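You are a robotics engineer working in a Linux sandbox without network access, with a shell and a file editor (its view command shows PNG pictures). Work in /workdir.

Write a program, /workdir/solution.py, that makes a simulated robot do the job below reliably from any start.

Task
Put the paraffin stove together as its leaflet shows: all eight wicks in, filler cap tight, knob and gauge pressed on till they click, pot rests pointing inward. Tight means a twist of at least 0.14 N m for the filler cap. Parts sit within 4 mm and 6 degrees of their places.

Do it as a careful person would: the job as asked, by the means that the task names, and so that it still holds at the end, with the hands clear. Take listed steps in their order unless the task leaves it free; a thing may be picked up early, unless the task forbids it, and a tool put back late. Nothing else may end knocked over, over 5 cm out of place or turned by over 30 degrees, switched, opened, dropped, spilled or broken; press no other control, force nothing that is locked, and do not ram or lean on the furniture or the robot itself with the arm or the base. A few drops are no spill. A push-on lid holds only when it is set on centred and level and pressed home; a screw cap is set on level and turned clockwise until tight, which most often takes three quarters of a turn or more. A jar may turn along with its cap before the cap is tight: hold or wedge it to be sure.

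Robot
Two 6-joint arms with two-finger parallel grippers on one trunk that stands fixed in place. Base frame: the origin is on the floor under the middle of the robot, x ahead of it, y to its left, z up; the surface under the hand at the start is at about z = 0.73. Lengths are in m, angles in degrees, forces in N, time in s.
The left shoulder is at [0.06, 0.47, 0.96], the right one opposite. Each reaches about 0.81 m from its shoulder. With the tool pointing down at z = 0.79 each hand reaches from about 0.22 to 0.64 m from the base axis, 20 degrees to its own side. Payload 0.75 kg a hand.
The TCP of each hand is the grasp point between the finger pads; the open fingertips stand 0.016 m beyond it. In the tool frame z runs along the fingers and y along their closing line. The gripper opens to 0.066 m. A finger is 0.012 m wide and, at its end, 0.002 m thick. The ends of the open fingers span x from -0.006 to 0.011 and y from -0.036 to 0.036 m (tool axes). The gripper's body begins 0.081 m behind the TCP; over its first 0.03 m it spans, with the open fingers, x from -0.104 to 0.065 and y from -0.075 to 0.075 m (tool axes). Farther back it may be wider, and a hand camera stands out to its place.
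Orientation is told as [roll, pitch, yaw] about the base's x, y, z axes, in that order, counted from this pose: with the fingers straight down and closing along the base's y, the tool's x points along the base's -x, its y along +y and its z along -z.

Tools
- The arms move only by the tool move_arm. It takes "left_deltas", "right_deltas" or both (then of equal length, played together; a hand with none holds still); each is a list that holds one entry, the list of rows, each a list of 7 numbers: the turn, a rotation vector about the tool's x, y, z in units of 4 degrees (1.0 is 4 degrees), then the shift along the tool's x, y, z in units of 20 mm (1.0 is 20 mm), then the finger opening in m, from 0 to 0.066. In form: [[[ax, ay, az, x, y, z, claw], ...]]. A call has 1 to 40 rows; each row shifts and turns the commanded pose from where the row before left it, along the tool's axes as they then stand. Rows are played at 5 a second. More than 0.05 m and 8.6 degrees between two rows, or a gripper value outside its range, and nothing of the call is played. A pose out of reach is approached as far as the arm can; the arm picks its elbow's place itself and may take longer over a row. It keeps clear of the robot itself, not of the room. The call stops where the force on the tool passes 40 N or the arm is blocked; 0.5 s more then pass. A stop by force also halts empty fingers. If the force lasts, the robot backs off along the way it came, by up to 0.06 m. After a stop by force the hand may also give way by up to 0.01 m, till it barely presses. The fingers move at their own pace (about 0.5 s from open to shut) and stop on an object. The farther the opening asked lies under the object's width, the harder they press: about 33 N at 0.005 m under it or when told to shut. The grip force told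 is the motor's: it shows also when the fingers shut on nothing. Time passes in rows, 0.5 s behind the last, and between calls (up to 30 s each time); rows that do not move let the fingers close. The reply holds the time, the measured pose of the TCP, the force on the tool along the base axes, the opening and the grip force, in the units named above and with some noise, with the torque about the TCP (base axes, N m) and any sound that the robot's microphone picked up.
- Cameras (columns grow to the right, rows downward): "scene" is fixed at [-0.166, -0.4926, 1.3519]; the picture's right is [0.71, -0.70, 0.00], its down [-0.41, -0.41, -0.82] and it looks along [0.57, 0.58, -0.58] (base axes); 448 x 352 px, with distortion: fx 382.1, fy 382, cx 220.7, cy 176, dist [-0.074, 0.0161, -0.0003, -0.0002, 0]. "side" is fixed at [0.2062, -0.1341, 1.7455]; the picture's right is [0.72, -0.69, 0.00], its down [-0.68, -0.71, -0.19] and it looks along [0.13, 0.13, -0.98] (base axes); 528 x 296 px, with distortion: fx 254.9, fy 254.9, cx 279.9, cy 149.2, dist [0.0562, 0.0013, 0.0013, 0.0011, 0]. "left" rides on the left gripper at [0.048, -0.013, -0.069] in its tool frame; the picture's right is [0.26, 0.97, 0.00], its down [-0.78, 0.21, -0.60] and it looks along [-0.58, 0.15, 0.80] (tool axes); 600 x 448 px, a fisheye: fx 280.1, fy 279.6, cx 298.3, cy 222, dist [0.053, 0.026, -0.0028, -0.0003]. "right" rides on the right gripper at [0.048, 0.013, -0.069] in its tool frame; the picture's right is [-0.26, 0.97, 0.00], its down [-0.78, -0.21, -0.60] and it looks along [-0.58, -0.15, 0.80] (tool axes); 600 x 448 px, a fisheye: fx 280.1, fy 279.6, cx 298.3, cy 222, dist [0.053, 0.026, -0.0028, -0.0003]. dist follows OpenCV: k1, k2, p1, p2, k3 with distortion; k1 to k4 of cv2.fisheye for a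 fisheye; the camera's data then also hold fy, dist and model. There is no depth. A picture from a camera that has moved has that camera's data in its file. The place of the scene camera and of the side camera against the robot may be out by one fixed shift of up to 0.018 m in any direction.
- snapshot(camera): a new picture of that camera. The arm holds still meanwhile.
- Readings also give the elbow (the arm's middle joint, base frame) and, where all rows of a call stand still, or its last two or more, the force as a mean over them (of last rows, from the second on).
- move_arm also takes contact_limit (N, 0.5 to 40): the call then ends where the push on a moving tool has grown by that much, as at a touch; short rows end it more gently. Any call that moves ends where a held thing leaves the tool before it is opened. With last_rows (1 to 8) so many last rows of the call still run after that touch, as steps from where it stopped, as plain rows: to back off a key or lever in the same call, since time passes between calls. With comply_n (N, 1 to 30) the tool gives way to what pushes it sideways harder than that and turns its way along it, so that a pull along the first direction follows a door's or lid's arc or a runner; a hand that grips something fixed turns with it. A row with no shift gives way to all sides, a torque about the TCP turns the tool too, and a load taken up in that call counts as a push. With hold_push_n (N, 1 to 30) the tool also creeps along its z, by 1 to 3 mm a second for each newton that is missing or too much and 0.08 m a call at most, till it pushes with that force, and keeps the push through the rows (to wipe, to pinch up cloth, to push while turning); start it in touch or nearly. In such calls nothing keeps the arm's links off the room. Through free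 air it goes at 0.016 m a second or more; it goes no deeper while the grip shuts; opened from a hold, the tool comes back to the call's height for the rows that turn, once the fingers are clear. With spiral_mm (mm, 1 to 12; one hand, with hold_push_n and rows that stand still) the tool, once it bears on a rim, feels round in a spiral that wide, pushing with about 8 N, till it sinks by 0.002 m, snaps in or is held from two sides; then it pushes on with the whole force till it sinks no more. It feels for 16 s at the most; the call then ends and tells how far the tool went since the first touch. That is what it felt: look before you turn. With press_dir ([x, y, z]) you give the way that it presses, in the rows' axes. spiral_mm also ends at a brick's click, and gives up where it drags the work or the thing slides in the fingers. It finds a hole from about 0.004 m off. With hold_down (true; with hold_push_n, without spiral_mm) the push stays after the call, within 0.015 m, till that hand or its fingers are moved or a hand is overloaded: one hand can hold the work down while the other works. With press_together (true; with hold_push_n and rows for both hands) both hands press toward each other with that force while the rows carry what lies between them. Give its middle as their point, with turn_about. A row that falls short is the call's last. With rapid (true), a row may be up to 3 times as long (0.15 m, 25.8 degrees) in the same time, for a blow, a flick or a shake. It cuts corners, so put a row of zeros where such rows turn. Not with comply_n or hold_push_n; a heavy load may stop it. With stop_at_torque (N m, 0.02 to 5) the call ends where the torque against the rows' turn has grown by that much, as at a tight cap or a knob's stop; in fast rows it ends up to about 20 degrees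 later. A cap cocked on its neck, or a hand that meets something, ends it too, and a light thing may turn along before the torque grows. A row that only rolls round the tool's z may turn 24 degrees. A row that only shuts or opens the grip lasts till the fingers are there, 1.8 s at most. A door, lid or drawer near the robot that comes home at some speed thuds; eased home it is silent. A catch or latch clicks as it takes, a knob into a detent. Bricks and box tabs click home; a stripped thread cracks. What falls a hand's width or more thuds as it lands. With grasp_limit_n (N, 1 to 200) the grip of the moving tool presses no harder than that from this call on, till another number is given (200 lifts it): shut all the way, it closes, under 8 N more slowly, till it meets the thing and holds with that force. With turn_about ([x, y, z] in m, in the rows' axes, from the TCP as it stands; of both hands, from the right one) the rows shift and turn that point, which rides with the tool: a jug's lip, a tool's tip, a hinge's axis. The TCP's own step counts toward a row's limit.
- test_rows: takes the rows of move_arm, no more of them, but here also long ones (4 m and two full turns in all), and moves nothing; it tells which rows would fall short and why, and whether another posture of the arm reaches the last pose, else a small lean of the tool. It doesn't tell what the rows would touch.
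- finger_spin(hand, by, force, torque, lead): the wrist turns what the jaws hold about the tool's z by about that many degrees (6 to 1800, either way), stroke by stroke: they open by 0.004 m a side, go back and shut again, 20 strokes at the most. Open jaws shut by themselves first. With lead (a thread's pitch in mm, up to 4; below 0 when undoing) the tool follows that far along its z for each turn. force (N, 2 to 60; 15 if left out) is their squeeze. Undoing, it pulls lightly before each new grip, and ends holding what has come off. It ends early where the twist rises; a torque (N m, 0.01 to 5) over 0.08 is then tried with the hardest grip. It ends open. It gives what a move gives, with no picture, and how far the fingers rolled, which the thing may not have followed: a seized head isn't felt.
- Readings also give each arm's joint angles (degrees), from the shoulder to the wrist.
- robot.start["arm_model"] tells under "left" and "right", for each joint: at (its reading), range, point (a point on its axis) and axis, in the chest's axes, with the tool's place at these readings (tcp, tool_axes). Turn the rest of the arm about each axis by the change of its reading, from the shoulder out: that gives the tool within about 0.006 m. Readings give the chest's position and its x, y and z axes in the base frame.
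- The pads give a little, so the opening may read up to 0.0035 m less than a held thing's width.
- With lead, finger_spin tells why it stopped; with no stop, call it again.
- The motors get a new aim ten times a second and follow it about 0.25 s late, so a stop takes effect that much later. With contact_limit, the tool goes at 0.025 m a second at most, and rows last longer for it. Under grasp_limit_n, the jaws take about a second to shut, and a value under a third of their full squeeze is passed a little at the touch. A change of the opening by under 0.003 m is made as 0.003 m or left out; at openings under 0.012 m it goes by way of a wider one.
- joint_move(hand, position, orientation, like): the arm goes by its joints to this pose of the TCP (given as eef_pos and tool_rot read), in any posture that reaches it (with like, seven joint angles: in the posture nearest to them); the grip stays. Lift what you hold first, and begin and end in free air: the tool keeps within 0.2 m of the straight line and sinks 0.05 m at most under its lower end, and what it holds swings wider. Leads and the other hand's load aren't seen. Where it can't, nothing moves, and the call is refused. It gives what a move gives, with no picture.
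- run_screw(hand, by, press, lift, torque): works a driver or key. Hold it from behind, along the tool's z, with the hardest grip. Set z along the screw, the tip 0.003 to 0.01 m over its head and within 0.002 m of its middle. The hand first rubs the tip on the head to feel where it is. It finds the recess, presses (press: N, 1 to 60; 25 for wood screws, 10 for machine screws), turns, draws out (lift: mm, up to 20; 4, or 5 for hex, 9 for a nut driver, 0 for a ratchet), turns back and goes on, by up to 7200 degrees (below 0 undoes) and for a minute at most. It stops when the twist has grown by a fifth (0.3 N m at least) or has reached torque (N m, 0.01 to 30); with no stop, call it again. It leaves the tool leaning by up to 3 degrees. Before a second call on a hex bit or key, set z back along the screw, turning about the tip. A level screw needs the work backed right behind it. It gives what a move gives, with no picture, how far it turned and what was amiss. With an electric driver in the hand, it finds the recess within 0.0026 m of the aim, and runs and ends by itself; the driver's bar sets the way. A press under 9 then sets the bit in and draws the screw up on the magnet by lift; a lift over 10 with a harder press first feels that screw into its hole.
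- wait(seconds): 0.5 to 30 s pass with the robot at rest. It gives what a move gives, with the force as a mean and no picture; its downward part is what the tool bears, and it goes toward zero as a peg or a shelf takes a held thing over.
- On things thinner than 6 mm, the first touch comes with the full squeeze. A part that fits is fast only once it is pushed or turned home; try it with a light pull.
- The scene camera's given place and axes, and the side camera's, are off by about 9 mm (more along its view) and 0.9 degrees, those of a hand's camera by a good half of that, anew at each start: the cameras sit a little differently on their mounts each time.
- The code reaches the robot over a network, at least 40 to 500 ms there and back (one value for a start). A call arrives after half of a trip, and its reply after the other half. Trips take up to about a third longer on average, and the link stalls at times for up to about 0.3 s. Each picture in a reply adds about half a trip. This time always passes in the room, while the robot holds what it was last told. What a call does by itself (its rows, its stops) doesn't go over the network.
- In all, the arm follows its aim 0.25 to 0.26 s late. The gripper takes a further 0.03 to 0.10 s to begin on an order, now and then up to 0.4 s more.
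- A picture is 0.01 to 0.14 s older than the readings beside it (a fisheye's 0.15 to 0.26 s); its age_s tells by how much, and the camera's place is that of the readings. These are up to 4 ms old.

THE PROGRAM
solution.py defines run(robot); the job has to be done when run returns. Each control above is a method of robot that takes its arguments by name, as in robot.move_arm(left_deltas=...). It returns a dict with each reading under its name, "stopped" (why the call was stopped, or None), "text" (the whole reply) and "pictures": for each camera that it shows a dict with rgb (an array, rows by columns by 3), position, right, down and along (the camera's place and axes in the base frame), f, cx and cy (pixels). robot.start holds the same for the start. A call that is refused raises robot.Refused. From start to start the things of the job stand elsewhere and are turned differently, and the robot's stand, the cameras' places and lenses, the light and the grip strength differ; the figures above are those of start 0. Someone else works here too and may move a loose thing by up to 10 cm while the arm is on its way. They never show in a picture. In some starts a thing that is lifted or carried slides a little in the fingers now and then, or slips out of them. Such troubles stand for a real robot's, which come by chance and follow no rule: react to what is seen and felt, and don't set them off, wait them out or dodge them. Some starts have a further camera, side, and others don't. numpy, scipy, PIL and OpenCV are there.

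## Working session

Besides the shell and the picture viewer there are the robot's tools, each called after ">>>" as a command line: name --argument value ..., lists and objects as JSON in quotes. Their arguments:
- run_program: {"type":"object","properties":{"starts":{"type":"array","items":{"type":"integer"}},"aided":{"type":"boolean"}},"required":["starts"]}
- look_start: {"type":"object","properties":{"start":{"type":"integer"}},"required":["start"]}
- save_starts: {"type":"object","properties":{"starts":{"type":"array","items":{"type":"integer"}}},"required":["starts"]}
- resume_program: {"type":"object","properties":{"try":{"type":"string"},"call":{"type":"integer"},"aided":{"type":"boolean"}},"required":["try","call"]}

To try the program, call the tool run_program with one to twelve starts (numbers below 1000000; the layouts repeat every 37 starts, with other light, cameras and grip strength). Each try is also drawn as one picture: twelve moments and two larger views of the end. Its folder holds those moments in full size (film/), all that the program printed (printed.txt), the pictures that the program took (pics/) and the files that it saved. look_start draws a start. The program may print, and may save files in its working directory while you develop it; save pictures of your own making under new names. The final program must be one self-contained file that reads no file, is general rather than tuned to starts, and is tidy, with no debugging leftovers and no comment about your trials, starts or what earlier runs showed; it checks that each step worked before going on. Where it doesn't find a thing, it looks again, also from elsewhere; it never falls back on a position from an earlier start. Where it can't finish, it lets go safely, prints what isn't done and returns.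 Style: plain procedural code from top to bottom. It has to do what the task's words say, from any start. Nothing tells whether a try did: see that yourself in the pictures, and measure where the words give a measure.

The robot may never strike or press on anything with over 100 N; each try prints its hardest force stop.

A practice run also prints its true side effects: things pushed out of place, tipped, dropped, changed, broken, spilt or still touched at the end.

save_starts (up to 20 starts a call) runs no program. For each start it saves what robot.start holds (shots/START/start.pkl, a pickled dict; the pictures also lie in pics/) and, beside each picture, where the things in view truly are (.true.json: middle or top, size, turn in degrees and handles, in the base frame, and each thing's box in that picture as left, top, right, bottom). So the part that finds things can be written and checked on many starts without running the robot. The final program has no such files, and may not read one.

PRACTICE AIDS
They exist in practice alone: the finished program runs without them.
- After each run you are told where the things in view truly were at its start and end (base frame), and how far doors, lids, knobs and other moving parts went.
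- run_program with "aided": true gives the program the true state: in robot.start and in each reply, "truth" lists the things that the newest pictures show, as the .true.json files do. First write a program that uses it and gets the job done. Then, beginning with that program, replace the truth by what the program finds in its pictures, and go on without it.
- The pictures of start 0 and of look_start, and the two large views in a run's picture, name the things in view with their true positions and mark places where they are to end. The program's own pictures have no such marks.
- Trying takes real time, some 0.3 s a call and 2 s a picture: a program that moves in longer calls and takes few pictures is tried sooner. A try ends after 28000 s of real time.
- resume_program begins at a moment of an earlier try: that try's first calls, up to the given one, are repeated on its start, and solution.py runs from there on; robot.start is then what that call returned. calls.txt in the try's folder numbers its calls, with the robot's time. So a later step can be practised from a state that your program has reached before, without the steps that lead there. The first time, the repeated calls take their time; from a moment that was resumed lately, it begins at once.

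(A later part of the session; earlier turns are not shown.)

```bash
cd /workdir; cat src/90_job.py; cat src/70_carry.py
```

```text
# ---------------------------------------------------------------- the job

def lay_out_seats():
    """The stations on the tank, in the leaflet's order."""
    def seat(kind, place, height, mouth, clear, play=0.0007, yaw=0.0, tilt=0.0):
        frame = world.tank @ pose(turn("z", yaw), at_height(place, height))
        return Record(kind=kind, pose=frame, depth=mouth - height, rise=clear - height, play=play, tilt=tilt, on_tank=True, misses=0)

    middle = (0, 0)
    world.seats = ([seat("cap", NECK, 0.0645, NECK[2], NECK[2]), seat("gauge", GAUGE_SPINDLE, DECK, 0.068, 0.068),
                    seat("knob", KNOB_SPINDLE, DECK, 0.068, 0.068)]
                   + [seat("wick", tube, DECK, tube[2], 0.118) for tube in TUBES]
                   + [seat("inner sleeve", middle, PLATE, 0.1, 0.118, 0.002), seat("outer sleeve", middle, PLATE, 0.1, 0.167, 0.002),
                      seat("heat shield", middle, PLATE, RIM, 0.167, 0.002),
                      seat("flame spreader", middle, 0.157, 0.1663, 0.181, 0.002)]
                   + [seat("pot rest", socket, DECK, socket[2], socket[2] + 0.015, 0.001, heading(-socket), 0.8) for socket in SOCKETS])


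def plan_screwing():
    """The hand and the bearing of its fingers, midway through a stroke, for turning the filler cap."""
    def cost(hand, bearing):
        return sum(strain(joints_for(hand, on_cap(bearing + swing, 0.07))) for swing in (-35, 0, 35))

    options = [(cost(hand, heading(NECK) + flip) + flip / 180, hand, heading(NECK) + flip) for hand in HANDS for flip in (0, 180)]
    if min(options)[0] == np.inf:
        raise Trouble("no hand reaches the filler cap upright")
    return min(options)[1:]


def on_cap(bearing, height):
    return world.tank @ hold_at(at_height(NECK, height), bearing, 0, 0).tool


def twist(hand, bearing, height, swings, **options):
    reply = slide(hand, *[on_cap(bearing + swing, height) for swing in swings], free=False, **options)
    LOG("   twist %.0f w %.4f" % (swing_of(hand, bearing), arms[hand].width), reply[hand + "_ft_torque"], SOUND(reply)[:30])  #dev
    return reply


def swing_of(hand, bearing):
    return heading((inverse(on_cap(bearing, 0)) @ tool_now(hand))[:, 0]) * -1


def screw_cap(part):
    """Turns the cap in short strokes, for the burner's rim leaves no room for long ones; tells whether it got tight."""
    hand, bearing = plan_screwing()
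    height, torque, torques = 0.076, 0.0, [0.0]
    travel(hand, backed(on_cap(bearing + 35, height), 0.045), 0.044)
    if not check_tank([snap(hand)]):
        raise Trouble("the tank is not where it was")
    close_in(hand, on_cap(bearing + 35, height + 0.001), 0.02)
    for _ in range(24):
        set_grip(hand, 0)
        if not 0.028 < arms[hand].width < 0.035:
            raise Trouble("the fingers missed the cap")
        reply = twist(hand, bearing, height, range(30, -36, -5), stop_at_torque=0.3)
        if reply["stopped"]:
            set_grip(hand, 0.041)
            twist(hand, bearing, height, [20])
            set_grip(hand, 0)
            for swing in range(15, -26, -4):
                torque = twist(hand, bearing, height, [swing])[hand + "_ft_torque"][2] - np.median(torques)
                if torque > 0.33:
                    break
        else:
            torques.append(reply[hand + "_ft_torque"][2])
        set_grip(hand, 0.041)
        if torque > 0.2:
            break
        height = max(height - 0.0008, 0.068)
        twist(hand, bearing, height + 0.001, [0, 35])
    twist(hand, bearing, height, [0])
    slide(hand, backed(on_cap(bearing, height), 0.06), step=0.01)
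    part.hole.pose = world.tank @ pose(place=at_height(NECK, 0.057))
    views = [snap(hand)]
    check_tank(views)
    return (check_seat(part, views) or inspect(hand, part)) and torque > 0.2


def free_for(part, holes):
    """The holes that can take a part; a pot rest's bar needs room in the rack, too."""
    holes = [hole for hole in holes if hole.kind == part.kind and all(other is part for other in occupants(hole))]
    return [hole for hole in holes if hole.on_tank or part.kind != "pot rest"
            or gaps(with_radius(apply(hole.pose, SPINE[8:]), 0.012), solids(part)).min() > 0]


def lying_spots(part):
    """Free places on the table and on the empty wick rack to lay a fallen pot rest on its side again, turned any way."""
    side = pose(turn("x", np.copysign(90, part.pose[2, 1]))) @ pose(place=-SPINE[11])
    spots = world.spots[world.spots[:, 2] > 0.09][::5] * [1, 1, 0] + [0, 0, TABLE + 0.0046]
    spots = [apply(world.racks["wick"], [0, 0, 0.0306])] * 24 + sorted(spots, key=lambda spot: length(spot - part.pose[:3, 3]))[:200]
    frames, rows = [pose(turn("z", 105 * k), spot) @ side for k, spot in enumerate(spots)], solids(part)
    return [on_table(frame) for frame in frames for spine in [apply(frame, SPINE)]
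            if (spine[:, :2] > world.low).all() and gaps(with_radius(spine + [0, 0, 0.008], 0.012), rows).min() > 0]


def relay_spots(part):
    """Free places on the table to change the hand or the hold: some that both hands reach, and some near the part."""
    if part.kind in RACKS:
        return lying_spots(part) if lying(part.pose) else []
    spots, room = free_spots(part, world.tank[None, :2, 3])
    reaches, cramped = [length(spots - SHOULDER[hand][:2]) for hand in HANDS], 3 * np.maximum(0.04 - room, 0)
    return (cheapest_apart(spots, np.max(reaches, axis=0) + cramped, 10)
            + cheapest_apart(spots, length(spots - part.pose[:2, 3]) + 0.7 * np.min(reaches, axis=0) + cramped, 12))


def next_way(part):
    """The way for a part to the free seat of its kind that is hardest to get to."""
    seats = free_for(part, world.seats)
    ways = plan_ways(part, seats)
    if max(way.cost for way in ways) > 11:
        ways = plan_ways(part, seats + free_for(part, world.holes) + relay_spots(part))[:len(seats)]
    if not any(way.goal is part.goal for way in ways):
        part.goal = max(ways, key=lambda way: (way.cost < np.inf, way.cost)).goal
    return next(way for way in ways if way.goal is part.goal)


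def make_room(part):
    """Sets aside a loose part that keeps the hands from another one."""
    for other in sorted(loose_parts(), key=lambda other: length(other.pose[:3, 3] - part.pose[:3, 3])):
        if other is not part:
            other.held = True
            helps = next_way(part).cost < np.inf
            other.held = False
            if helps:
                return park(other, np.array([world.tank[:2, 3], part.pose[:2, 3]]))
    raise Trouble("no hand can take the %s to its place" % part.kind)


def mount(parts):
    """Does the next thing toward having one more of these parts fast in its seat, a fallen one last; tells whether it is."""
    part = min([part for part in parts if not part.fitted] or parts,
               key=lambda part: (part is not world.wanted) - 2 * (not lying(part.pose)) + length(part.pose[:3, 3] - SHOULDER["right"]))
    if part.kind == "cap" and part.fitted:
        part.fitted = screw_cap(part)
        return part.fitted
    if not part.fitted:
        way = next_way(part)
        if way.cost == np.inf:
            make_room(part)
        else:
            part.fitted = hop(part, way) and way.station is way.goal
    return part.fitted and part.kind != "cap"


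def resting_place(hand):
    """The handiest free station for a hand's load as it is held; a slender part needs a hole to stay upright."""
    part = arms[hand].load
    stations = [on_table(part.pose if lying(part.pose) else upright(part.pose))] * (part.hole is None) + relay_spots(part)
    if part.kind in RACKS:
        stations += free_for(part, world.holes + world.seats)
    return min(stations, key=lambda station: best_stance(hand, part.kind, as_held(hand), station, solids(), False)[0]
               + 3 * station.on_tank + 20 * station.misses + 35 * (part.kind in RACKS and not station.depth))


def clear_hand(hand):
    """After a mishap: puts back what a hand still holds and takes the hand out of the way."""
    arm = arms[hand]
    anchor(hand)
    part = arm.load
    if part and gripping(hand):
        slide(hand, shifted(tool_now(hand), z=0.02), free=False)
        put(hand, resting_place(hand))
    elif part:
        part.held, part.fallen, arm.load = False, True, None
    if tool_now(hand)[2, 3] < 0.97:
        set_grip(hand, max(arm.grip, arm.width + 0.009))
        slide(hand, backed(tool_now(hand), 0.03), free=False)
    go_home(hand)


def find_tank(views):
    if not check_tank(seeing(views, apply(world.tank, [0, 0, RIM]), 6)):
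        match, frame = spot_tank(views, *WORKSPACE, heading(world.tank[:, 0]) + np.arange(-45, 46, 3))
        LOG("again: tank %.2f" % match, to_vector(inverse(world.tank) @ frame)[2:5] * [1, 1e3, 1e3])  #dev
        if match < 0.2:
            raise Trouble("the tank is not in sight")
        move_tank(frame)
        check_tank(seeing(views, apply(frame, [0, 0, RIM]), 6))


def find_racks(views):
    """Looks for a rack where none of the parts in it shows at its place any more."""
    for kind, rack in world.racks.items():
        parts = [part for part in world.parts if part.kind == kind and part.hole and not part.hole.on_tank]
        if parts and 2 * sum(check_part(part, seeing(views, top_of(kind, part.pose))) for part in parts) < len(parts):
            swing, holes = 30 * (len(parts) > 1), np.array([part.hole.place for part in parts])
            match, frame = spot_rack(kind, views, rack[:3, 3], 0.12, heading(rack[:, 0]) + np.arange(-swing, swing + 1, 3), holes)
            LOG("again: %s %.2f" % (kind, match), to_vector(inverse(rack) @ frame)[2:5] * [1, 1e3, 1e3])  #dev
            if match > 0.35:
                move_rack(kind, frame)


def find_slender(part, views):
    """Looks for a wick or pot rest where it was, in the free holes, and for a pot rest also lying about."""
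    holes = free_for(part, world.holes + world.seats)
    guesses = [(part.hole, part.pose)] + [(hole, at_rest(hole, hole.pose)) for hole in holes if hole is not part.hole]
    if part.kind == "pot rest":
        part.fallen = True
        guesses += [(None, frame) for frame in [part.pose] + spot_fallen(part, views)]
    fits = [fit_standing(part, hole, seeing(views, top_of(part.kind, frame), 5), frame) for hole, frame in guesses]
    if any(fits):
        part.pose = max(filter(None, fits), key=lambda fit: fit.share).pose
        near = [hole for hole in holes if length(apply(part.pose - hole.pose, [0, 0, hole.depth])[:2]) < 0.007 and not lying(part.pose)]
        part.hole = max(near, key=lambda hole: hole.pose[:3, 0] @ part.pose[:3, 0], default=None)
        LOG("again:", part.kind, part.pose[:3, 3], part.pose[:3, 2], part.hole is not None)  #dev


def find_again(views):
    """Notes anew where the tank, the racks and the parts that are not yet fitted stand."""
    find_tank(views)
    find_racks(views)
    for part in world.parts:
        if part is world.wanted and part.kind in RACKS and not part.fitted:
            find_slender(part, views)
            if lying(part.pose):
                find_slender(part, views + views_round("right" if part.pose[1, 3] < 0 else "left", part))
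        if not part.fitted and part.kind not in RACKS:
            if part.hole and not check_part(part, seeing(views, top_of(part.kind, part.pose))):
                part.hole = None
            for middle, half in [] if part.hole else [(part.pose[:3, 3], 0.13), WORKSPACE]:
                frame = spot_round(part.kind, views, middle, half)
                LOG("again:", part.kind, None if frame is None else (frame - part.pose)[:2, 3] * 1000)  #dev
                if frame is not None:
                    part.pose = frame
                    break


def persist(step, *arguments):
    """Repeats a step until it tells that it is done; after a mishap the hands are cleared and all is looked for again."""
    mishaps, upset = 0, False
    for _ in range(20):
        try:
            if upset:
                for hand in HANDS:
                    clear_hand(hand)
                find_again(look_round([0, 90, -90, 45][(mishaps - 1) % 4]))
            upset = False
            if step(*arguments):
                return
        except (Trouble, world.robot.Refused) as trouble:
            LOG("TROUBLE", trouble)  #dev
            CHECKPOINT("trouble")  #dev
            mishaps, upset = mishaps + 1, True
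            if mishaps > 4:
                raise
    raise Trouble("a step keeps failing")


def survey():
    """Calibrates the arms and finds all the parts, looking again from elsewhere where that fails."""
    for roll in (0, 90, -90):
        try:
            views = calibrate(roll)
            try:
                return find_parts(views)
            except Trouble as trouble:
                LOG("TROUBLE", trouble)  #dev
                return find_parts(look_round(roll or 45))
        except Trouble as trouble:
            LOG("TROUBLE", trouble)  #dev
            last = trouble
    raise last


def assemble():
    survey()
    lay_out_seats()
    CHECKPOINT("surveyed")  #dev
    persist(bring_tank)
    for seat in world.seats:
        CHECKPOINT(seat.kind)  #dev
        persist(mount, [part for part in world.parts if part.kind == seat.kind])


def run(robot):
    set_up_arms(robot)
    try:
        assemble()
    except (Trouble, robot.Refused) as trouble:
        print("Gave up: %s." % trouble)
    for hand in HANDS * 3:
        try:
            clear_hand(hand)
        except (Trouble, robot.Refused) as trouble:
            print("While clearing the hands: %s." % trouble)
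    undone = [part.kind for part in world.parts if not part.fitted] if world.parts else ["all parts"]
    print("Not fitted: %s." % ", ".join(undone) if undone else "The stove is put together.")


# ---------------------------------------------------------------- measuring parts and the tank

def hides(part, view, points):
    """Which points a part hides from a view, with a little to spare."""
    back = inverse(view.tool @ arms[view.hand].held if part.held else part.pose)
    points, eye = apply(back, points), apply(back, view.camera[:3, 3])
    if part.kind == "pot rest":
        return through_box(points, eye, *POST + [[-0.002], [0.002]]) | through_box(points, eye, *BAR + [[-0.002], [0.002]])
    shape = SHAPES[part.kind]
    return behind(points, eye, shape.radius + 0.001, -0.002, shape.height + 0.001, (shape.radius - 0.004) * shape.hollow)


def in_sight(outline_from, frame, *own):
    """The outline of a thing at about this pose without what other parts and the burner hide."""
    def visible_from(eye, view):
        outline = outline_from(eye, view)
        points = apply(frame, outline[:, :3])
        hidden = behind(apply(inverse(world.tank), points), apply(inverse(world.tank), view.camera[:3, 3]), 0.063, 0.085, 0.09)
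        for part in world.parts:
            if not any(part is other for other in own) and (not part.held or arms[view.hand].load is part):
                hidden |= hides(part, view, points)
< truncated lines 314-407 >
...rt(part, hole, views, guess, spread, (0, 0, hole.depth if hole else 0), starts) if views else None


def check_part(part, views):
    """Refines a standing part's pose from views; tells whether it was seen about where it should be."""
    hole = part.hole
    if views and hole and hole.on_tank:
        check_tank(views)
        return check_seat(part, views) is not None
    fit = fit_standing(part, hole, views, part.pose)
    if fit and hole:
        taken = [other for other in world.holes if other.kind == part.kind and occupants(other)]
        move_along(taken, shifted(np.eye(4), *apply(fit.pose - part.pose, [0, 0, hole.depth])[:2]))
    if fit:
        part.pose = fit.pose
    return fit is not None


def check_seat(part, views):
    """Measures a part that is in a seat; tells whether it sits right, and None where it is not seen."""
    seat = part.hole
    guess = at_rest(seat, seat.pose if part.kind == "pot rest" else spun_like(part.kind, seat.pose, part.pose))
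    spread = [2, 2, 4 if part.kind == "pot rest" else 0.01, seat.play, seat.play, 0.004]
    starts = [shifted(guess, z=high) for high in np.arange(0, seat.depth + 0.003, 0.001)]
    fit = fit_part(part, seat, views, guess, spread, (0, 0, seat.depth), starts)
    miss = fit and to_vector(inverse(guess) @ fit.pose)
    if not fit or miss[5] < -0.004 or (part.kind == "pot rest" and length(miss[3:5]) > 0.006):
        return None
    part.pose = fit.pose
    return length(miss[:2]) < 4 and abs(miss[2]) < 5 and length(miss[3:5]) < 0.0035 and miss[5] < 0.003


def top_of(kind, frame):
    return apply(frame, [0, 0, height_of(kind) - 0.01])


def views_round(hand, part):
    """Pictures of a part from several sides."""
    views = []
    for way in ((-60, 70, 15), (0, 0, 0), (60, -70, 15)):
        tool = viewing_pose(hand, top_of(part.kind, part.pose), 0.19, *way)
        if tool is not None and clearance(hand, joints_for(hand, tool), OPEN, solids()) > 0.01:
            travel(hand, tool, OPEN)
            views.append(snap(hand))
    return views


def inspect(hand, part):
    """Looks at a part in its seat from several sides; tells whether it sits right, and None where it is not seen."""
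    views = views_round(hand, part)
    return check_seat(part, views) if views and check_tank(views) else None


def watching_pose(hand):
    """The pose from which a hand's camera tells best where the foot of the other hand's pot rest is."""
    holder, heights = OTHER[hand], np.linspace(0, BAR[1, 2], 16)
    post = apply(tool_now(holder) @ arms[holder].held, grid([0], [0], heights))
    screens, obstacles = (np.concatenate([solids(), arm_solids(holder, spare)]) for spare in (0, 0.035))
    options = []
    for way in grid([0.18, 0.24, 0.31, 0.4], [0], range(-60, 61, 20), [15, 30, 45]):
        tool = viewing_pose(hand, post[8], *way)
        if tool is not None and clearance(hand, joints_for(hand, tool), OPEN, obstacles) > 0.015:
            rays = (tool @ arms[hand].mount)[:3, 3] - post
            samples = post[:, None] + np.arange(0.025, 0.18, 0.006)[:, None] * unit(rays)[:, None]
            seen = heights[gaps(np.pad(samples, [(0, 0), (0, 0), (0, 1)]), screens).min(axis=(1, 2)) > 0.003]
            terms = np.c_[np.ones(len(seen)), seen]
            doubt = np.sqrt(np.linalg.inv(terms.T @ terms + np.diag([1e-3, 1e-5]))[0, 0]) * length(rays[8])
            options.append((doubt / abs(unit(rays[8]) @ tool_now(holder)[:3, 1]), tool))
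    if not options:
        raise Trouble("the %s hand gets no view of the pot rest" % hand)
    LOG("   watch", len(options), "%.2f" % min(o[0] for o in options))  #dev
    return min(options, key=lambda each: each[0])[1]


def watch(hand):
    """A picture of the other hand's load, with that hand blotted out."""
    view, holder = snap(hand), arms[OTHER[hand]]
    hidden = under_fingers(view, tool_now(OTHER[hand]), holder.width).astype(np.float32)
    spheres = arm_spheres(OTHER[hand], holder.joints, holder.width, False)
    for *place, radius in spheres[spheres[:, 3] > 0]:
        size = view.focal[0] * radius / length(place - view.camera[:3, 3])
        cv2.circle(hidden, pixels_of(view, np.array(place)).round().astype(int).tolist(), int(size), 1, -1)
    view.free *= 1 - cv2.dilate(hidden, np.ones((7, 7)))
    return view


def check_load(hand, views, watched):
    """Refines how the load sits in the fingers; tells whether it was seen.

    It goes by what stays the same in the hand's own views, and by those of the other hand.
    """
    arm = arms[hand]
    view = refresh(Record(**{**vars(views[-1]), "rgb": np.median([view.rgb for view in views], axis=0).astype(np.uint8)}))
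    pinch, guess = apply(inverse(arm.held), PINCH), view.tool @ arm.held
    drops, spread = np.arange(-0.003, 0.0121, 0.001), [3, 3, 2, 0.0005, 0.0005, 0.0015]
    if arm.load.kind == "wick":
        drops, spread[5] = [0], 0.0002
    if arm.load.kind == "pot rest":
        closing = np.abs(arm.held[1, :3]) > 0.7
        drops, spread = np.arange(-0.004, 0.021, 0.001), np.r_[np.where(closing, 3, 0.03), np.where(closing, 0.00005, 0.0015)]
    starts = [shifted(pivoted(view.tool, turn("y", angle), PINCH) @ arm.held, z=-drop) for angle, drop in grid(np.arange(-24, 25, 0.5), drops)]
    fit = fit_part(arm.load, None, [view] + watched, guess, spread, pinch, starts)
    if fit:
        arm.held = inverse(view.tool) @ fit.pose
    return fit is not None


# ---------------------------------------------------------------- picking up and setting down

# Where to try for a hole, in steps of a lattice; a load is less sure across the fingers' closing line than along it.
PECKS = np.array(sorted(((x + y / 2, 0.87 * y) for x, y in grid(range(-6, 7), range(-3, 4))), key=lambda spot: np.hypot(0.6 * spot[0], spot[1])))


def on_table(frame):
    return Record(pose=frame, depth=0.0, rise=0.01, tilt=0, play=0.005, on_tank=False, misses=0)


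def station_of(part):
    station = Record(**{**vars(part.hole), "pose": part.pose}) if part.hole else on_table(part.pose)
    station.rise += 0.035 * (part.kind == "pot rest" and not part.hole)
    return station


def spun_like(kind, frame, other):
    """A part's pose turned about its own axis to face like another pose; a pot rest turns by quarters."""
    angle = heading((inverse(frame) @ other)[:, 0])
    return frame @ pose(turn("z", angle - wrap(angle, 90) * (kind == "pot rest")))


def close_in(hand, tool, last):
    """Brings the open fingers to a pose; they are lined up before the last stretch."""
    slide(hand, backed(tool, last + 0.015), backed(tool, last), step=0.008)
    settle(hand, backed(tool, last), [PINCH], 0.002)
    slide(hand, tool, step=0.008, free=False)


def gripping(hand):
    """Whether the fingers stand as far apart as the hold on their load asks."""
    arm = arms[hand]
    return max(arm.hold.width - 0.005, 0.0006) < arm.width < arm.hold.width + 0.003


def as_held(hand):
    return Record(tool=inverse(arms[hand].held), opening=arms[hand].hold.opening)


def stance_at(hand, kind, hold, station, rows):
    """How to turn a part at a station for a hold, with room to spare if that can be had."""
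    for margin in (True, False):
        stance = best_stance(hand, kind, hold, station, rows, margin)[1]
        if stance is not None:
            return stance
    raise Trouble("the %s hand does not get at the %s's place" % (hand, kind))


def pick(part, hand, hold):
    arm = arms[hand]
    views = views_round(hand, part) if part.kind == "pot rest" or part.fallen else []
    if views and not check_part(part, views):
        raise Trouble("the %s is not where it was" % part.kind)
    stance = stance_at(hand, part.kind, hold, station_of(part), solids(part))
    travel(hand, backed(stance @ hold.tool, 0.045), hold.opening)
    if not check_part(part, views + [snap(hand)]):
        raise Trouble("the %s is not where it was" % part.kind)
    part.pose = spun_like(part.kind, part.pose, stance)
    tool = part.pose @ hold.tool
    close_in(hand, tool, 0.02)
    miss = to_vector(inverse(tool_now(hand)) @ tool)
    LOG("   at grasp", miss * [1, 1, 1, 1e3, 1e3, 1e3])  #dev
    arm.hold, arm.held = hold, from_vector(miss * [0, 1, 0, 1, 0, 1]) @ inverse(hold.tool)
    set_grip(hand, 0)
    LOG("   width %.4f" % arm.width)  #dev
    if not gripping(hand):
        raise Trouble("the fingers missed the %s" % part.kind)
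    part.held, part.fitted, arm.load = True, False, part
    slide(hand, shifted(tool_now(hand), z=station_of(part).rise + 0.015), step=0.01)
    LOG("   lifted, width %.4f" % arm.width)  #dev


def line_up(hand, station, stance):
    """Looks at the load over a station, a slender one against several backgrounds; returns the tool's pose at the seat."""
    arm = arms[hand]
    above, views = shifted(stance @ inverse(arm.held), z=station.rise + 0.01), []
    asides = [shifted(above, *0.015 * turn("z", bearing)[:2, 0], 0.008) for bearing in (0, 180, 90, 270, 45, 225, 135, 315)]
    asides = [tool for tool in asides if arm.load.kind in RACKS and joints_for(hand, tool) is not None
              and clearance(hand, joints_for(hand, tool), arm.width, solids(), True) > 0.005]
    for tool in asides[:2] + [above]:
        slide(hand, tool)
        views.append(snap(hand))
    watched = [watch(OTHER[hand])] if arm.load.kind == "pot rest" and station.depth else []
    if not (check_load(hand, views if len(views) > 2 else views[-1:], watched) or gripping(hand)):
        raise Trouble("the %s is not in the hand" % arm.load.kind)
    seen = not station.on_tank or check_tank(views + watched) or (watched and check_tank(watched))
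    if not seen and arm.load.kind not in ("outer sleeve", "heat shield"):
        travel(hand, backed(above, 0.07))
        if not check_tank([snap(hand)]):
            raise Trouble("the tank is not where it was")
        travel(hand, above, last=0.015)
    return spun_like(arm.load.kind, station.pose, stance) @ inverse(arm.held)


def lower(hand, tool, station):
    """Lowers the load in small steps along the upright through a pose till it is there or bears on something.

    No joint turns back meanwhile, so that their friction stays the same. Returns how high the load stays.
    """
    arm = arms[hand]
    foot, mouth = arm.held[:3, 3], station.depth
    slide(hand, shifted(tool, z=mouth + 0.012), shifted(tool, z=mouth + 0.006), step=0.005, free=False)
    miss, forces, firm = apply(tool_now(hand) - tool, foot), [arm.force[2]], 7 if arm.load.kind == "pot rest" else 4.5
    for step in range(50):
        high, deep = miss[2], miss[2] < mouth - 0.008 or not mouth
        askew = step < 10 and high > mouth + 0.001 and length(miss[:2]) > 0.5 * station.play
        drop = min(0.004, high) if deep else 0.0005 if askew else 0.0015
        weights = 1 / np.array([0.001 if deep else 0.0003] * 2 + [0.001, 0.6, 0.6, 2])
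        moves = joint_moves(hand, foot)
        way = np.sign(np.linalg.solve(moves, [0, 0, -1, 0, 0, 0]))
        wanted = np.r_[-miss[:2], -drop, to_vector(tool @ inverse(tool_now(hand)))[:3]]
        creep(hand, way * nnls(weights[:, None] * moves * way, weights * wanted)[0])
        miss = apply(tool_now(hand) - tool, foot)
        LOG("      step", miss * 1000, arm.force)  #dev
        if miss[2] < 0.001 or (high - miss[2] < drop / 2 and arm.force[2] > np.median(forces[:6]) + firm):
            break
        forces.append(arm.force[2])
    LOG("   lowered in %d" % step, miss * 1000, "mouth %.1f" % (mouth * 1000), arm.force)  #dev
    return miss[2]


def find_way_in(hand, station, stance):
    """Tries for the hole where it is seen and then round about; tells whether the load went in."""
    arm = arms[hand]
    enough = min(station.depth / 2, 0.012) + 0.008 * (arm.load.kind == "pot rest")
    for tries in (3, 11, 23):
        tool, touches = line_up(hand, station, stance), []
        for peck in PECKS[:tries] @ turn("z", heading(tool[:, 1]) - 90)[:2, :2].T:
            touches.append(lower(hand, shifted(tool, *1.6 * station.play * peck), station) - station.depth)
            if not station.depth or touches[-1] < -enough:
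                return True
            slide(hand, shifted(tool_now(hand), z=0.005 - min(touches[-1], 0)), free=False)
            if touches[-1] < -0.008:
                break
        arm.held = arm.held @ pose(place=(0, 0, -np.clip(np.median(touches), -0.003, 0.008)))
        slide(hand, shifted(tool_now(hand), z=station.rise - station.depth + 0.01))
    return False


def press_on(hand, clicks):
    """Presses the load ever harder until one more click is heard."""
    for force in (8, 14, 20, 25, 30, 34, 37, 37):
        if world.clicks > clicks or press(hand, force)["stopped"]:
            break
        LOG("   press", force, arms[hand].force, in_tank(hand))  #dev
    for force in (5, 0):
        press(hand, force)


def let_go(hand, station):
    arm = arms[hand]
    part = arm.load
    set_grip(hand, arm.hold.opening)
    part.pose = at_rest(station, spun_like(part.kind, station.pose, tool_now(hand) @ arm.held))
    part.hole, part.held, part.fallen, arm.load = station if station.depth else None, False, lying(part.pose), None
    slide(hand, backed(tool_now(hand), 0.045), step=0.01)


def put(hand, station):
    """Sets the load into a station; tells whether it is seen, or heard, to sit right there."""
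    arm = arms[hand]
    part, clicks = arm.load, world.clicks
    snaps = station.on_tank and part.kind in ("gauge", "knob")
    stance = stance_at(hand, part.kind, as_held(hand), station, solids())
    travel(hand, shifted(stance @ inverse(arm.held), z=station.rise + 0.015), last=0.015)
    if part.kind == "pot rest" and station.depth:
        travel(OTHER[hand], watching_pose(OTHER[hand]), OPEN)
    if not find_way_in(hand, station, stance):
        station.misses += 1
        raise Trouble("the %s does not go in" % part.kind)
    if snaps:
        press_on(hand, clicks)
    let_go(hand, station)
    views = views_round(hand, part) if part.kind == "pot rest" else [snap(hand)]
    if not station.on_tank:
        return check_part(part, views)
    check_tank(views)
    seated = check_seat(part, views)
    if snaps:
        return world.clicks > clicks
    if not seated:
        seated = inspect(hand, part)
    if seated is None:
        raise Trouble("the %s is not seen in its seat" % part.kind)
    return seated


def hop(part, way):
    """Takes a part over the first stretch of its way; tells whether it sits right there."""
    LOG("hop", part.kind, way.hand, "cost %.1f" % way.cost, way.hold.point, "lean %.0f" % np.degrees(np.arccos(-way.hold.tool[2, 2])), "from", part.pose[:2, 3], "to", way.station.pose[:2, 3], "goal", way.goal.pose[:2, 3])  #dev
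    part.mishaps.append((way.hand, way.number, station_of(part).on_tank))
    world.wanted = part
    pick(part, way.hand, way.hold)
    part.mishaps[-1] = way.hand, way.number, way.station.on_tank
    right = put(way.hand, way.station)
    if right:
        part.mishaps.pop()
    return right
```

```bash
cd /workdir; sed -n 22,125p src/70_carry.py; cat src/60_plan.py
```

```text
            if not any(part is other for other in own) and (not part.held or arms[view.hand].load is part):
                hidden |= hides(part, view, points)
        return outline[~hidden]

    return visible_from


def outline_for(part, frame, sunk=0.0):
    def outline_from(eye, view):
        outline = (rest_outline(sunk) if part.kind == "pot rest" else round_outline(part.kind))(eye, view)
        return outline[outline[:, 2] >= sunk - 1e-6]

    return in_sight(outline_from, frame, part)


def stove_outline(eye, view):
    """The edges of the tank and of the larger parts that are on it, in the tank's frame."""
    edges = [in_sight(tank_outline, world.tank)(eye, view)]
    for part in world.parts:
        if part.fitted and part.kind not in RACKS:
            place = apply(inverse(world.tank), part.pose[:3, 3])
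            outline = outline_for(part, world.tank @ pose(place=place), 0.01 * SHAPES[part.kind].hollow)(eye - place, view)
            edges.append(outline + np.pad(place, (0, 9)))
    return np.concatenate(edges)


def upright(frame):
    return pose(turn("z", heading(frame[:, 0])), at_height(frame[:, 3], TABLE))


def occupants(hole):
    """The parts that stand in a hole or were just lifted out of it, whichever way they face."""
    return [part for part in world.parts if part.hole and part.kind == hole.kind and length((part.hole.pose - hole.pose)[:3, 3]) < 0.01]


def move_along(holes, change):
    """Notes that these holes have moved, with what stands in them."""
    for hole in holes:
        hole.pose = change @ hole.pose
        for part in world.parts:
            if part.hole is hole and not part.held:
                part.pose = change @ part.pose


def move_tank(frame):
    move_along(world.seats, frame @ inverse(world.tank))
    world.tank = frame


def move_rack(kind, frame):
    move_along([hole for hole in world.holes if hole.kind == kind], frame @ inverse(world.racks[kind]))
    world.racks[kind] = frame


def check_tank(views, pivot=(0, 0, 0)):
    """Refines the tank's pose from views; tells whether it was seen about where it should be, or turned about a pivot."""
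    spread = [0.01, 0.01, 1.5, 0.003, 0.003, 0.0003]
    fit = fit_outline(views, stove_outline, world.tank, spread)
    if fit.share < 0.65:
        steps = np.arange(-0.012, 0.0121, 0.002)
        start = best_of(views, stove_outline, [shifted(pivoted(world.tank, turn("z", yaw), pivot), x, y)
                                               for yaw, x, y in grid(np.arange(-12, 13, 2), steps, steps)])
        other = fit_outline(views, stove_outline, start, spread)
        fit = other if other.count > 1.15 * fit.count + 5 else fit
    LOG("   tank %.2f/%d" % (fit.share, fit.count), to_vector(inverse(world.tank) @ fit.pose)[2:] * [1, 1e3, 1e3, 1e3])  #dev
    SHOW(views[-1], fit.pose, stove_outline, "tank")  #dev
    if fit.share < 0.5 or fit.count < (12 if fit.share > 0.75 else 25):
        return False
    move_tank(upright(fit.pose))
    return True


def fit_part(part, hole, views, guess, spread, pivot, starts):
    """The best fit of a part's outline, in a hole or in none, from several first poses; None where it is not seen."""
    outline_from = outline_for(part, guess, hole.depth + 0.002 if hole and height_of(part.kind) > 0.03 else 0.0)
    tag = "load" if part.held else "seat" if hole and hole.on_tank else "part"  #dev
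    firsts = [(best_of(views, outline_from, starts), (4, 3, 2, 2)), (guess, (6, 4, 3, 2, 2)), (guess, (14, 10, 8, 6, 4, 3, 2, 2))]
    fit = max((fit_outline(views, outline_from, guess, spread, reaches, start, pivot, True) for start, reaches in firsts),
              key=lambda fit: fit.count * fit.share - 200 * length(apply(fit.pose - guess, pivot)))
    LOG("   %s %s %.2f/%d" % (tag, part.kind, fit.share, fit.count), to_vector(inverse(guess) @ fit.pose) * [1, 1, 1, 1e3, 1e3, 1e3], TRUTH(part.kind, fit.pose))  #dev
    SHOW(views[-1], fit.pose, outline_from, tag)  #dev
    least_share, least_count = (0.42, 50) if part.kind == "pot rest" else (0.5, 8)
    return fit if fit.share > least_share and fit.count > least_count else None


def fit_standing(part, hole, views, guess):
    """The fit of a part that stands or lies at about this pose; None where it is not seen."""
    tilt = 1.5 if hole else 0.01
    spread = [tilt, tilt, 4 if part.kind == "pot rest" else 0.01, 0.003, 0.003, 0.0002 if hole else 0.0004]
    steps = np.arange(-0.012, 0.0121, 0.001)
    starts = [shifted(guess, x, y) for x, y in grid(steps, steps)]
    if part.fallen and not hole and len(views) > 2:
        spread = [5, 5, 5 if part.kind == "pot rest" else 0.01, 0.005, 0.005, 0.005]
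        starts += [shifted(pivoted(guess, turn("x", a) @ turn("y", b), (0, 0, height_of(part.kind))), x, y, 0.001 * np.hypot(a, b))
                   for a, b, x, y in grid(*[range(-12, 13, 4)] * 2, *[steps[::3]] * 2)]
    return fit_part(part, hole, views, guess, spread, (0, 0, hole.depth if hole else 0), starts) if views else None


def check_part(part, views):
    """Refines a standing part's pose from views; tells whether it was seen about where it should be."""
    hole = part.hole
    if views and hole and hole.on_tank:
        check_tank(views)
        return check_seat(part, views) is not None


# ---------------------------------------------------------------- choosing how to hold a part
# A station is a place where a part can stand: its pose there, how deep it sits in its hole, and how high it must rise.

PINCH = np.array([0.0036, 0, 0.012])
GRASPS = {"cap": (0.009, 0.0326), "gauge": (0.011, 0.026), "knob": (0.011, 0.028), "wick": (0.0545, 0.008),
          "inner sleeve": (0.058, 0.051), "outer sleeve": (0.061, 0.0025), "heat shield": (0.076, 0.0025),
          "flame spreader": (0.0195, 0.013)}


def hold_at(point, bearing, lean, width, cost=0.0):
    """A way to hold something: the tool's pose in that thing's frame."""
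    axes = leaning(bearing, lean)
    return Record(tool=pose(axes, point - axes @ PINCH), point=np.array(point), width=width,
                  opening=min(width + (0.012 if width > 0.005 else 0.009), OPEN), cost=cost + (abs(lean) / 25) ** 1.5 - min(lean, 0) / 20)


def holds(part):
    kind = part.kind
    if kind == "pot rest":
        flat = [hold_at([0, -0.003 * np.sign(bearing), height], bearing, lean, 0.009, 40 * (0.113 - height) - (lean / 25) ** 1.5 + lean / 45)
                for height, bearing, lean in grid([0.113, 0.075, 0.035], [0, 90, -90], [45, 60, 68, 76, 90, 105, 120, 135]) if lying(part.pose)]
        return ([hold_at([0.002, 0, 0.134], bearing, lean, 0.01) for bearing in (0, 180) for lean in range(-30, 61, 10)]
                + [hold_at([0, 0, 0.113], bearing, lean, 0.009) for bearing in (90, -90) for lean in (45, 52, 60, 68)] + flat)
    height, width = GRASPS[kind]
    walls = [side * (SHAPES[kind].radius - width / 2) for side in (-1, 1)] if width < 0.005 else [0]
    return [hold_at([0, wall, height], 0, lean, width) for wall in walls for lean in range(-20, 51, 10)]


def strain(joints, margin=True):
    """What it costs to work with the arm stretched or a joint near its stop; infinite where it can't."""
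    if joints is None or joints[2] < (31 if margin else 17):
        return np.inf
    near_stop = np.maximum(10 - np.minimum(joints - JOINT_LOW, JOINT_HIGH - joints), 0).sum()
    return (max(55 - joints[2], 0) / 15) ** 2 + near_stop / 8 + (joints[5] / 130) ** 4 + (max(35 - joints[4], 0) / 10) ** 2


def best_stance(hand, kind, hold, station, rows, margin=True):
    """The cheapest turn of a part at a station for a hold: its cost and the part's pose."""
    options = []
    if length(station.pose[:2, 3] - SHOULDER[hand][:2]) > 0.82:
        return np.inf, None
    for spin in [0] if kind == "pot rest" else range(0, 360, 15):
        frame = station.pose @ pose(turn("z", spin))
        tool = frame @ hold.tool
        joints = joints_for(hand, tool)
        if strain(joints, margin) < np.inf:
            path = [joints] + [joints_for(hand, other) for other in
                               (backed(tool, 0.018), backed(tool, 0.045), shifted(tool, z=station.rise + 0.015))]
            strains = [strain(joints, margin) for joints in path]
            if max(strains) < np.inf and np.ptp([joints[5] for joints in path]) < 90:
                options.append((max(strains[0], 0.7 * max(strains)), frame, path))
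    best = (np.inf, None)
    rows = rows[length(rows[:, :2] - station.pose[:2, 3]) < 0.3 + rows[:, 3]]
    for cost, frame, path in sorted(options, key=lambda each: each[0]):
        if cost >= best[0] - 0.1:
            break
        own = np.concatenate([rows, part_solids(kind, frame)]) if margin else rows
        for joints, others in zip(path, (own, own, own, rows)):
            gap = clearance(hand, joints, hold.opening, others)
            cost += np.inf if gap < (0.0015 if margin else -0.003) else 0.3 * max(0.004 - gap, 0) / 0.001
            if cost >= best[0]:
                break
        else:
            best = cost, frame
    return best


def plan_ways(part, stations):
    """For each station, the cost of taking a part there, if need be by way of the others, and the first hop of that way.

    A low part is best held upright at its seat, since a leaning hand's camera does not see over the burner.
    """
    stations, rows = [station_of(part)] + stations, solids(part)
    grips = [(hand, number, hold) for hand in HANDS for number, hold in enumerate(holds(part))]
    tight = stations[0] if lying(part.pose) else None
    low = part.kind in ("cap", "gauge", "knob")
    costs = np.array([[best_stance(hand, part.kind, hold, station, rows, station is not tight)[0] + hold.cost / 2
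                       + (low and station.on_tank) * hold.cost ** 3 + 3 * part.mishaps.count((hand, number, station.on_tank))
                       for hand, number, hold in grips] for station in stations])
    pairs = costs[:, None] + costs
    totals, previous = dijkstra(pairs.min(axis=2) + 4, indices=0, return_predecessors=True)
    ways = []
    for end, goal in enumerate(stations[1:], 1):
        first = end
        while previous[first] > 0:
            first = previous[first]
        hand, number, hold = grips[pairs[0, first].argmin()]
        ways.append(Record(cost=totals[end], goal=goal, station=stations[first], hand=hand, number=number, hold=hold))
    return ways
```

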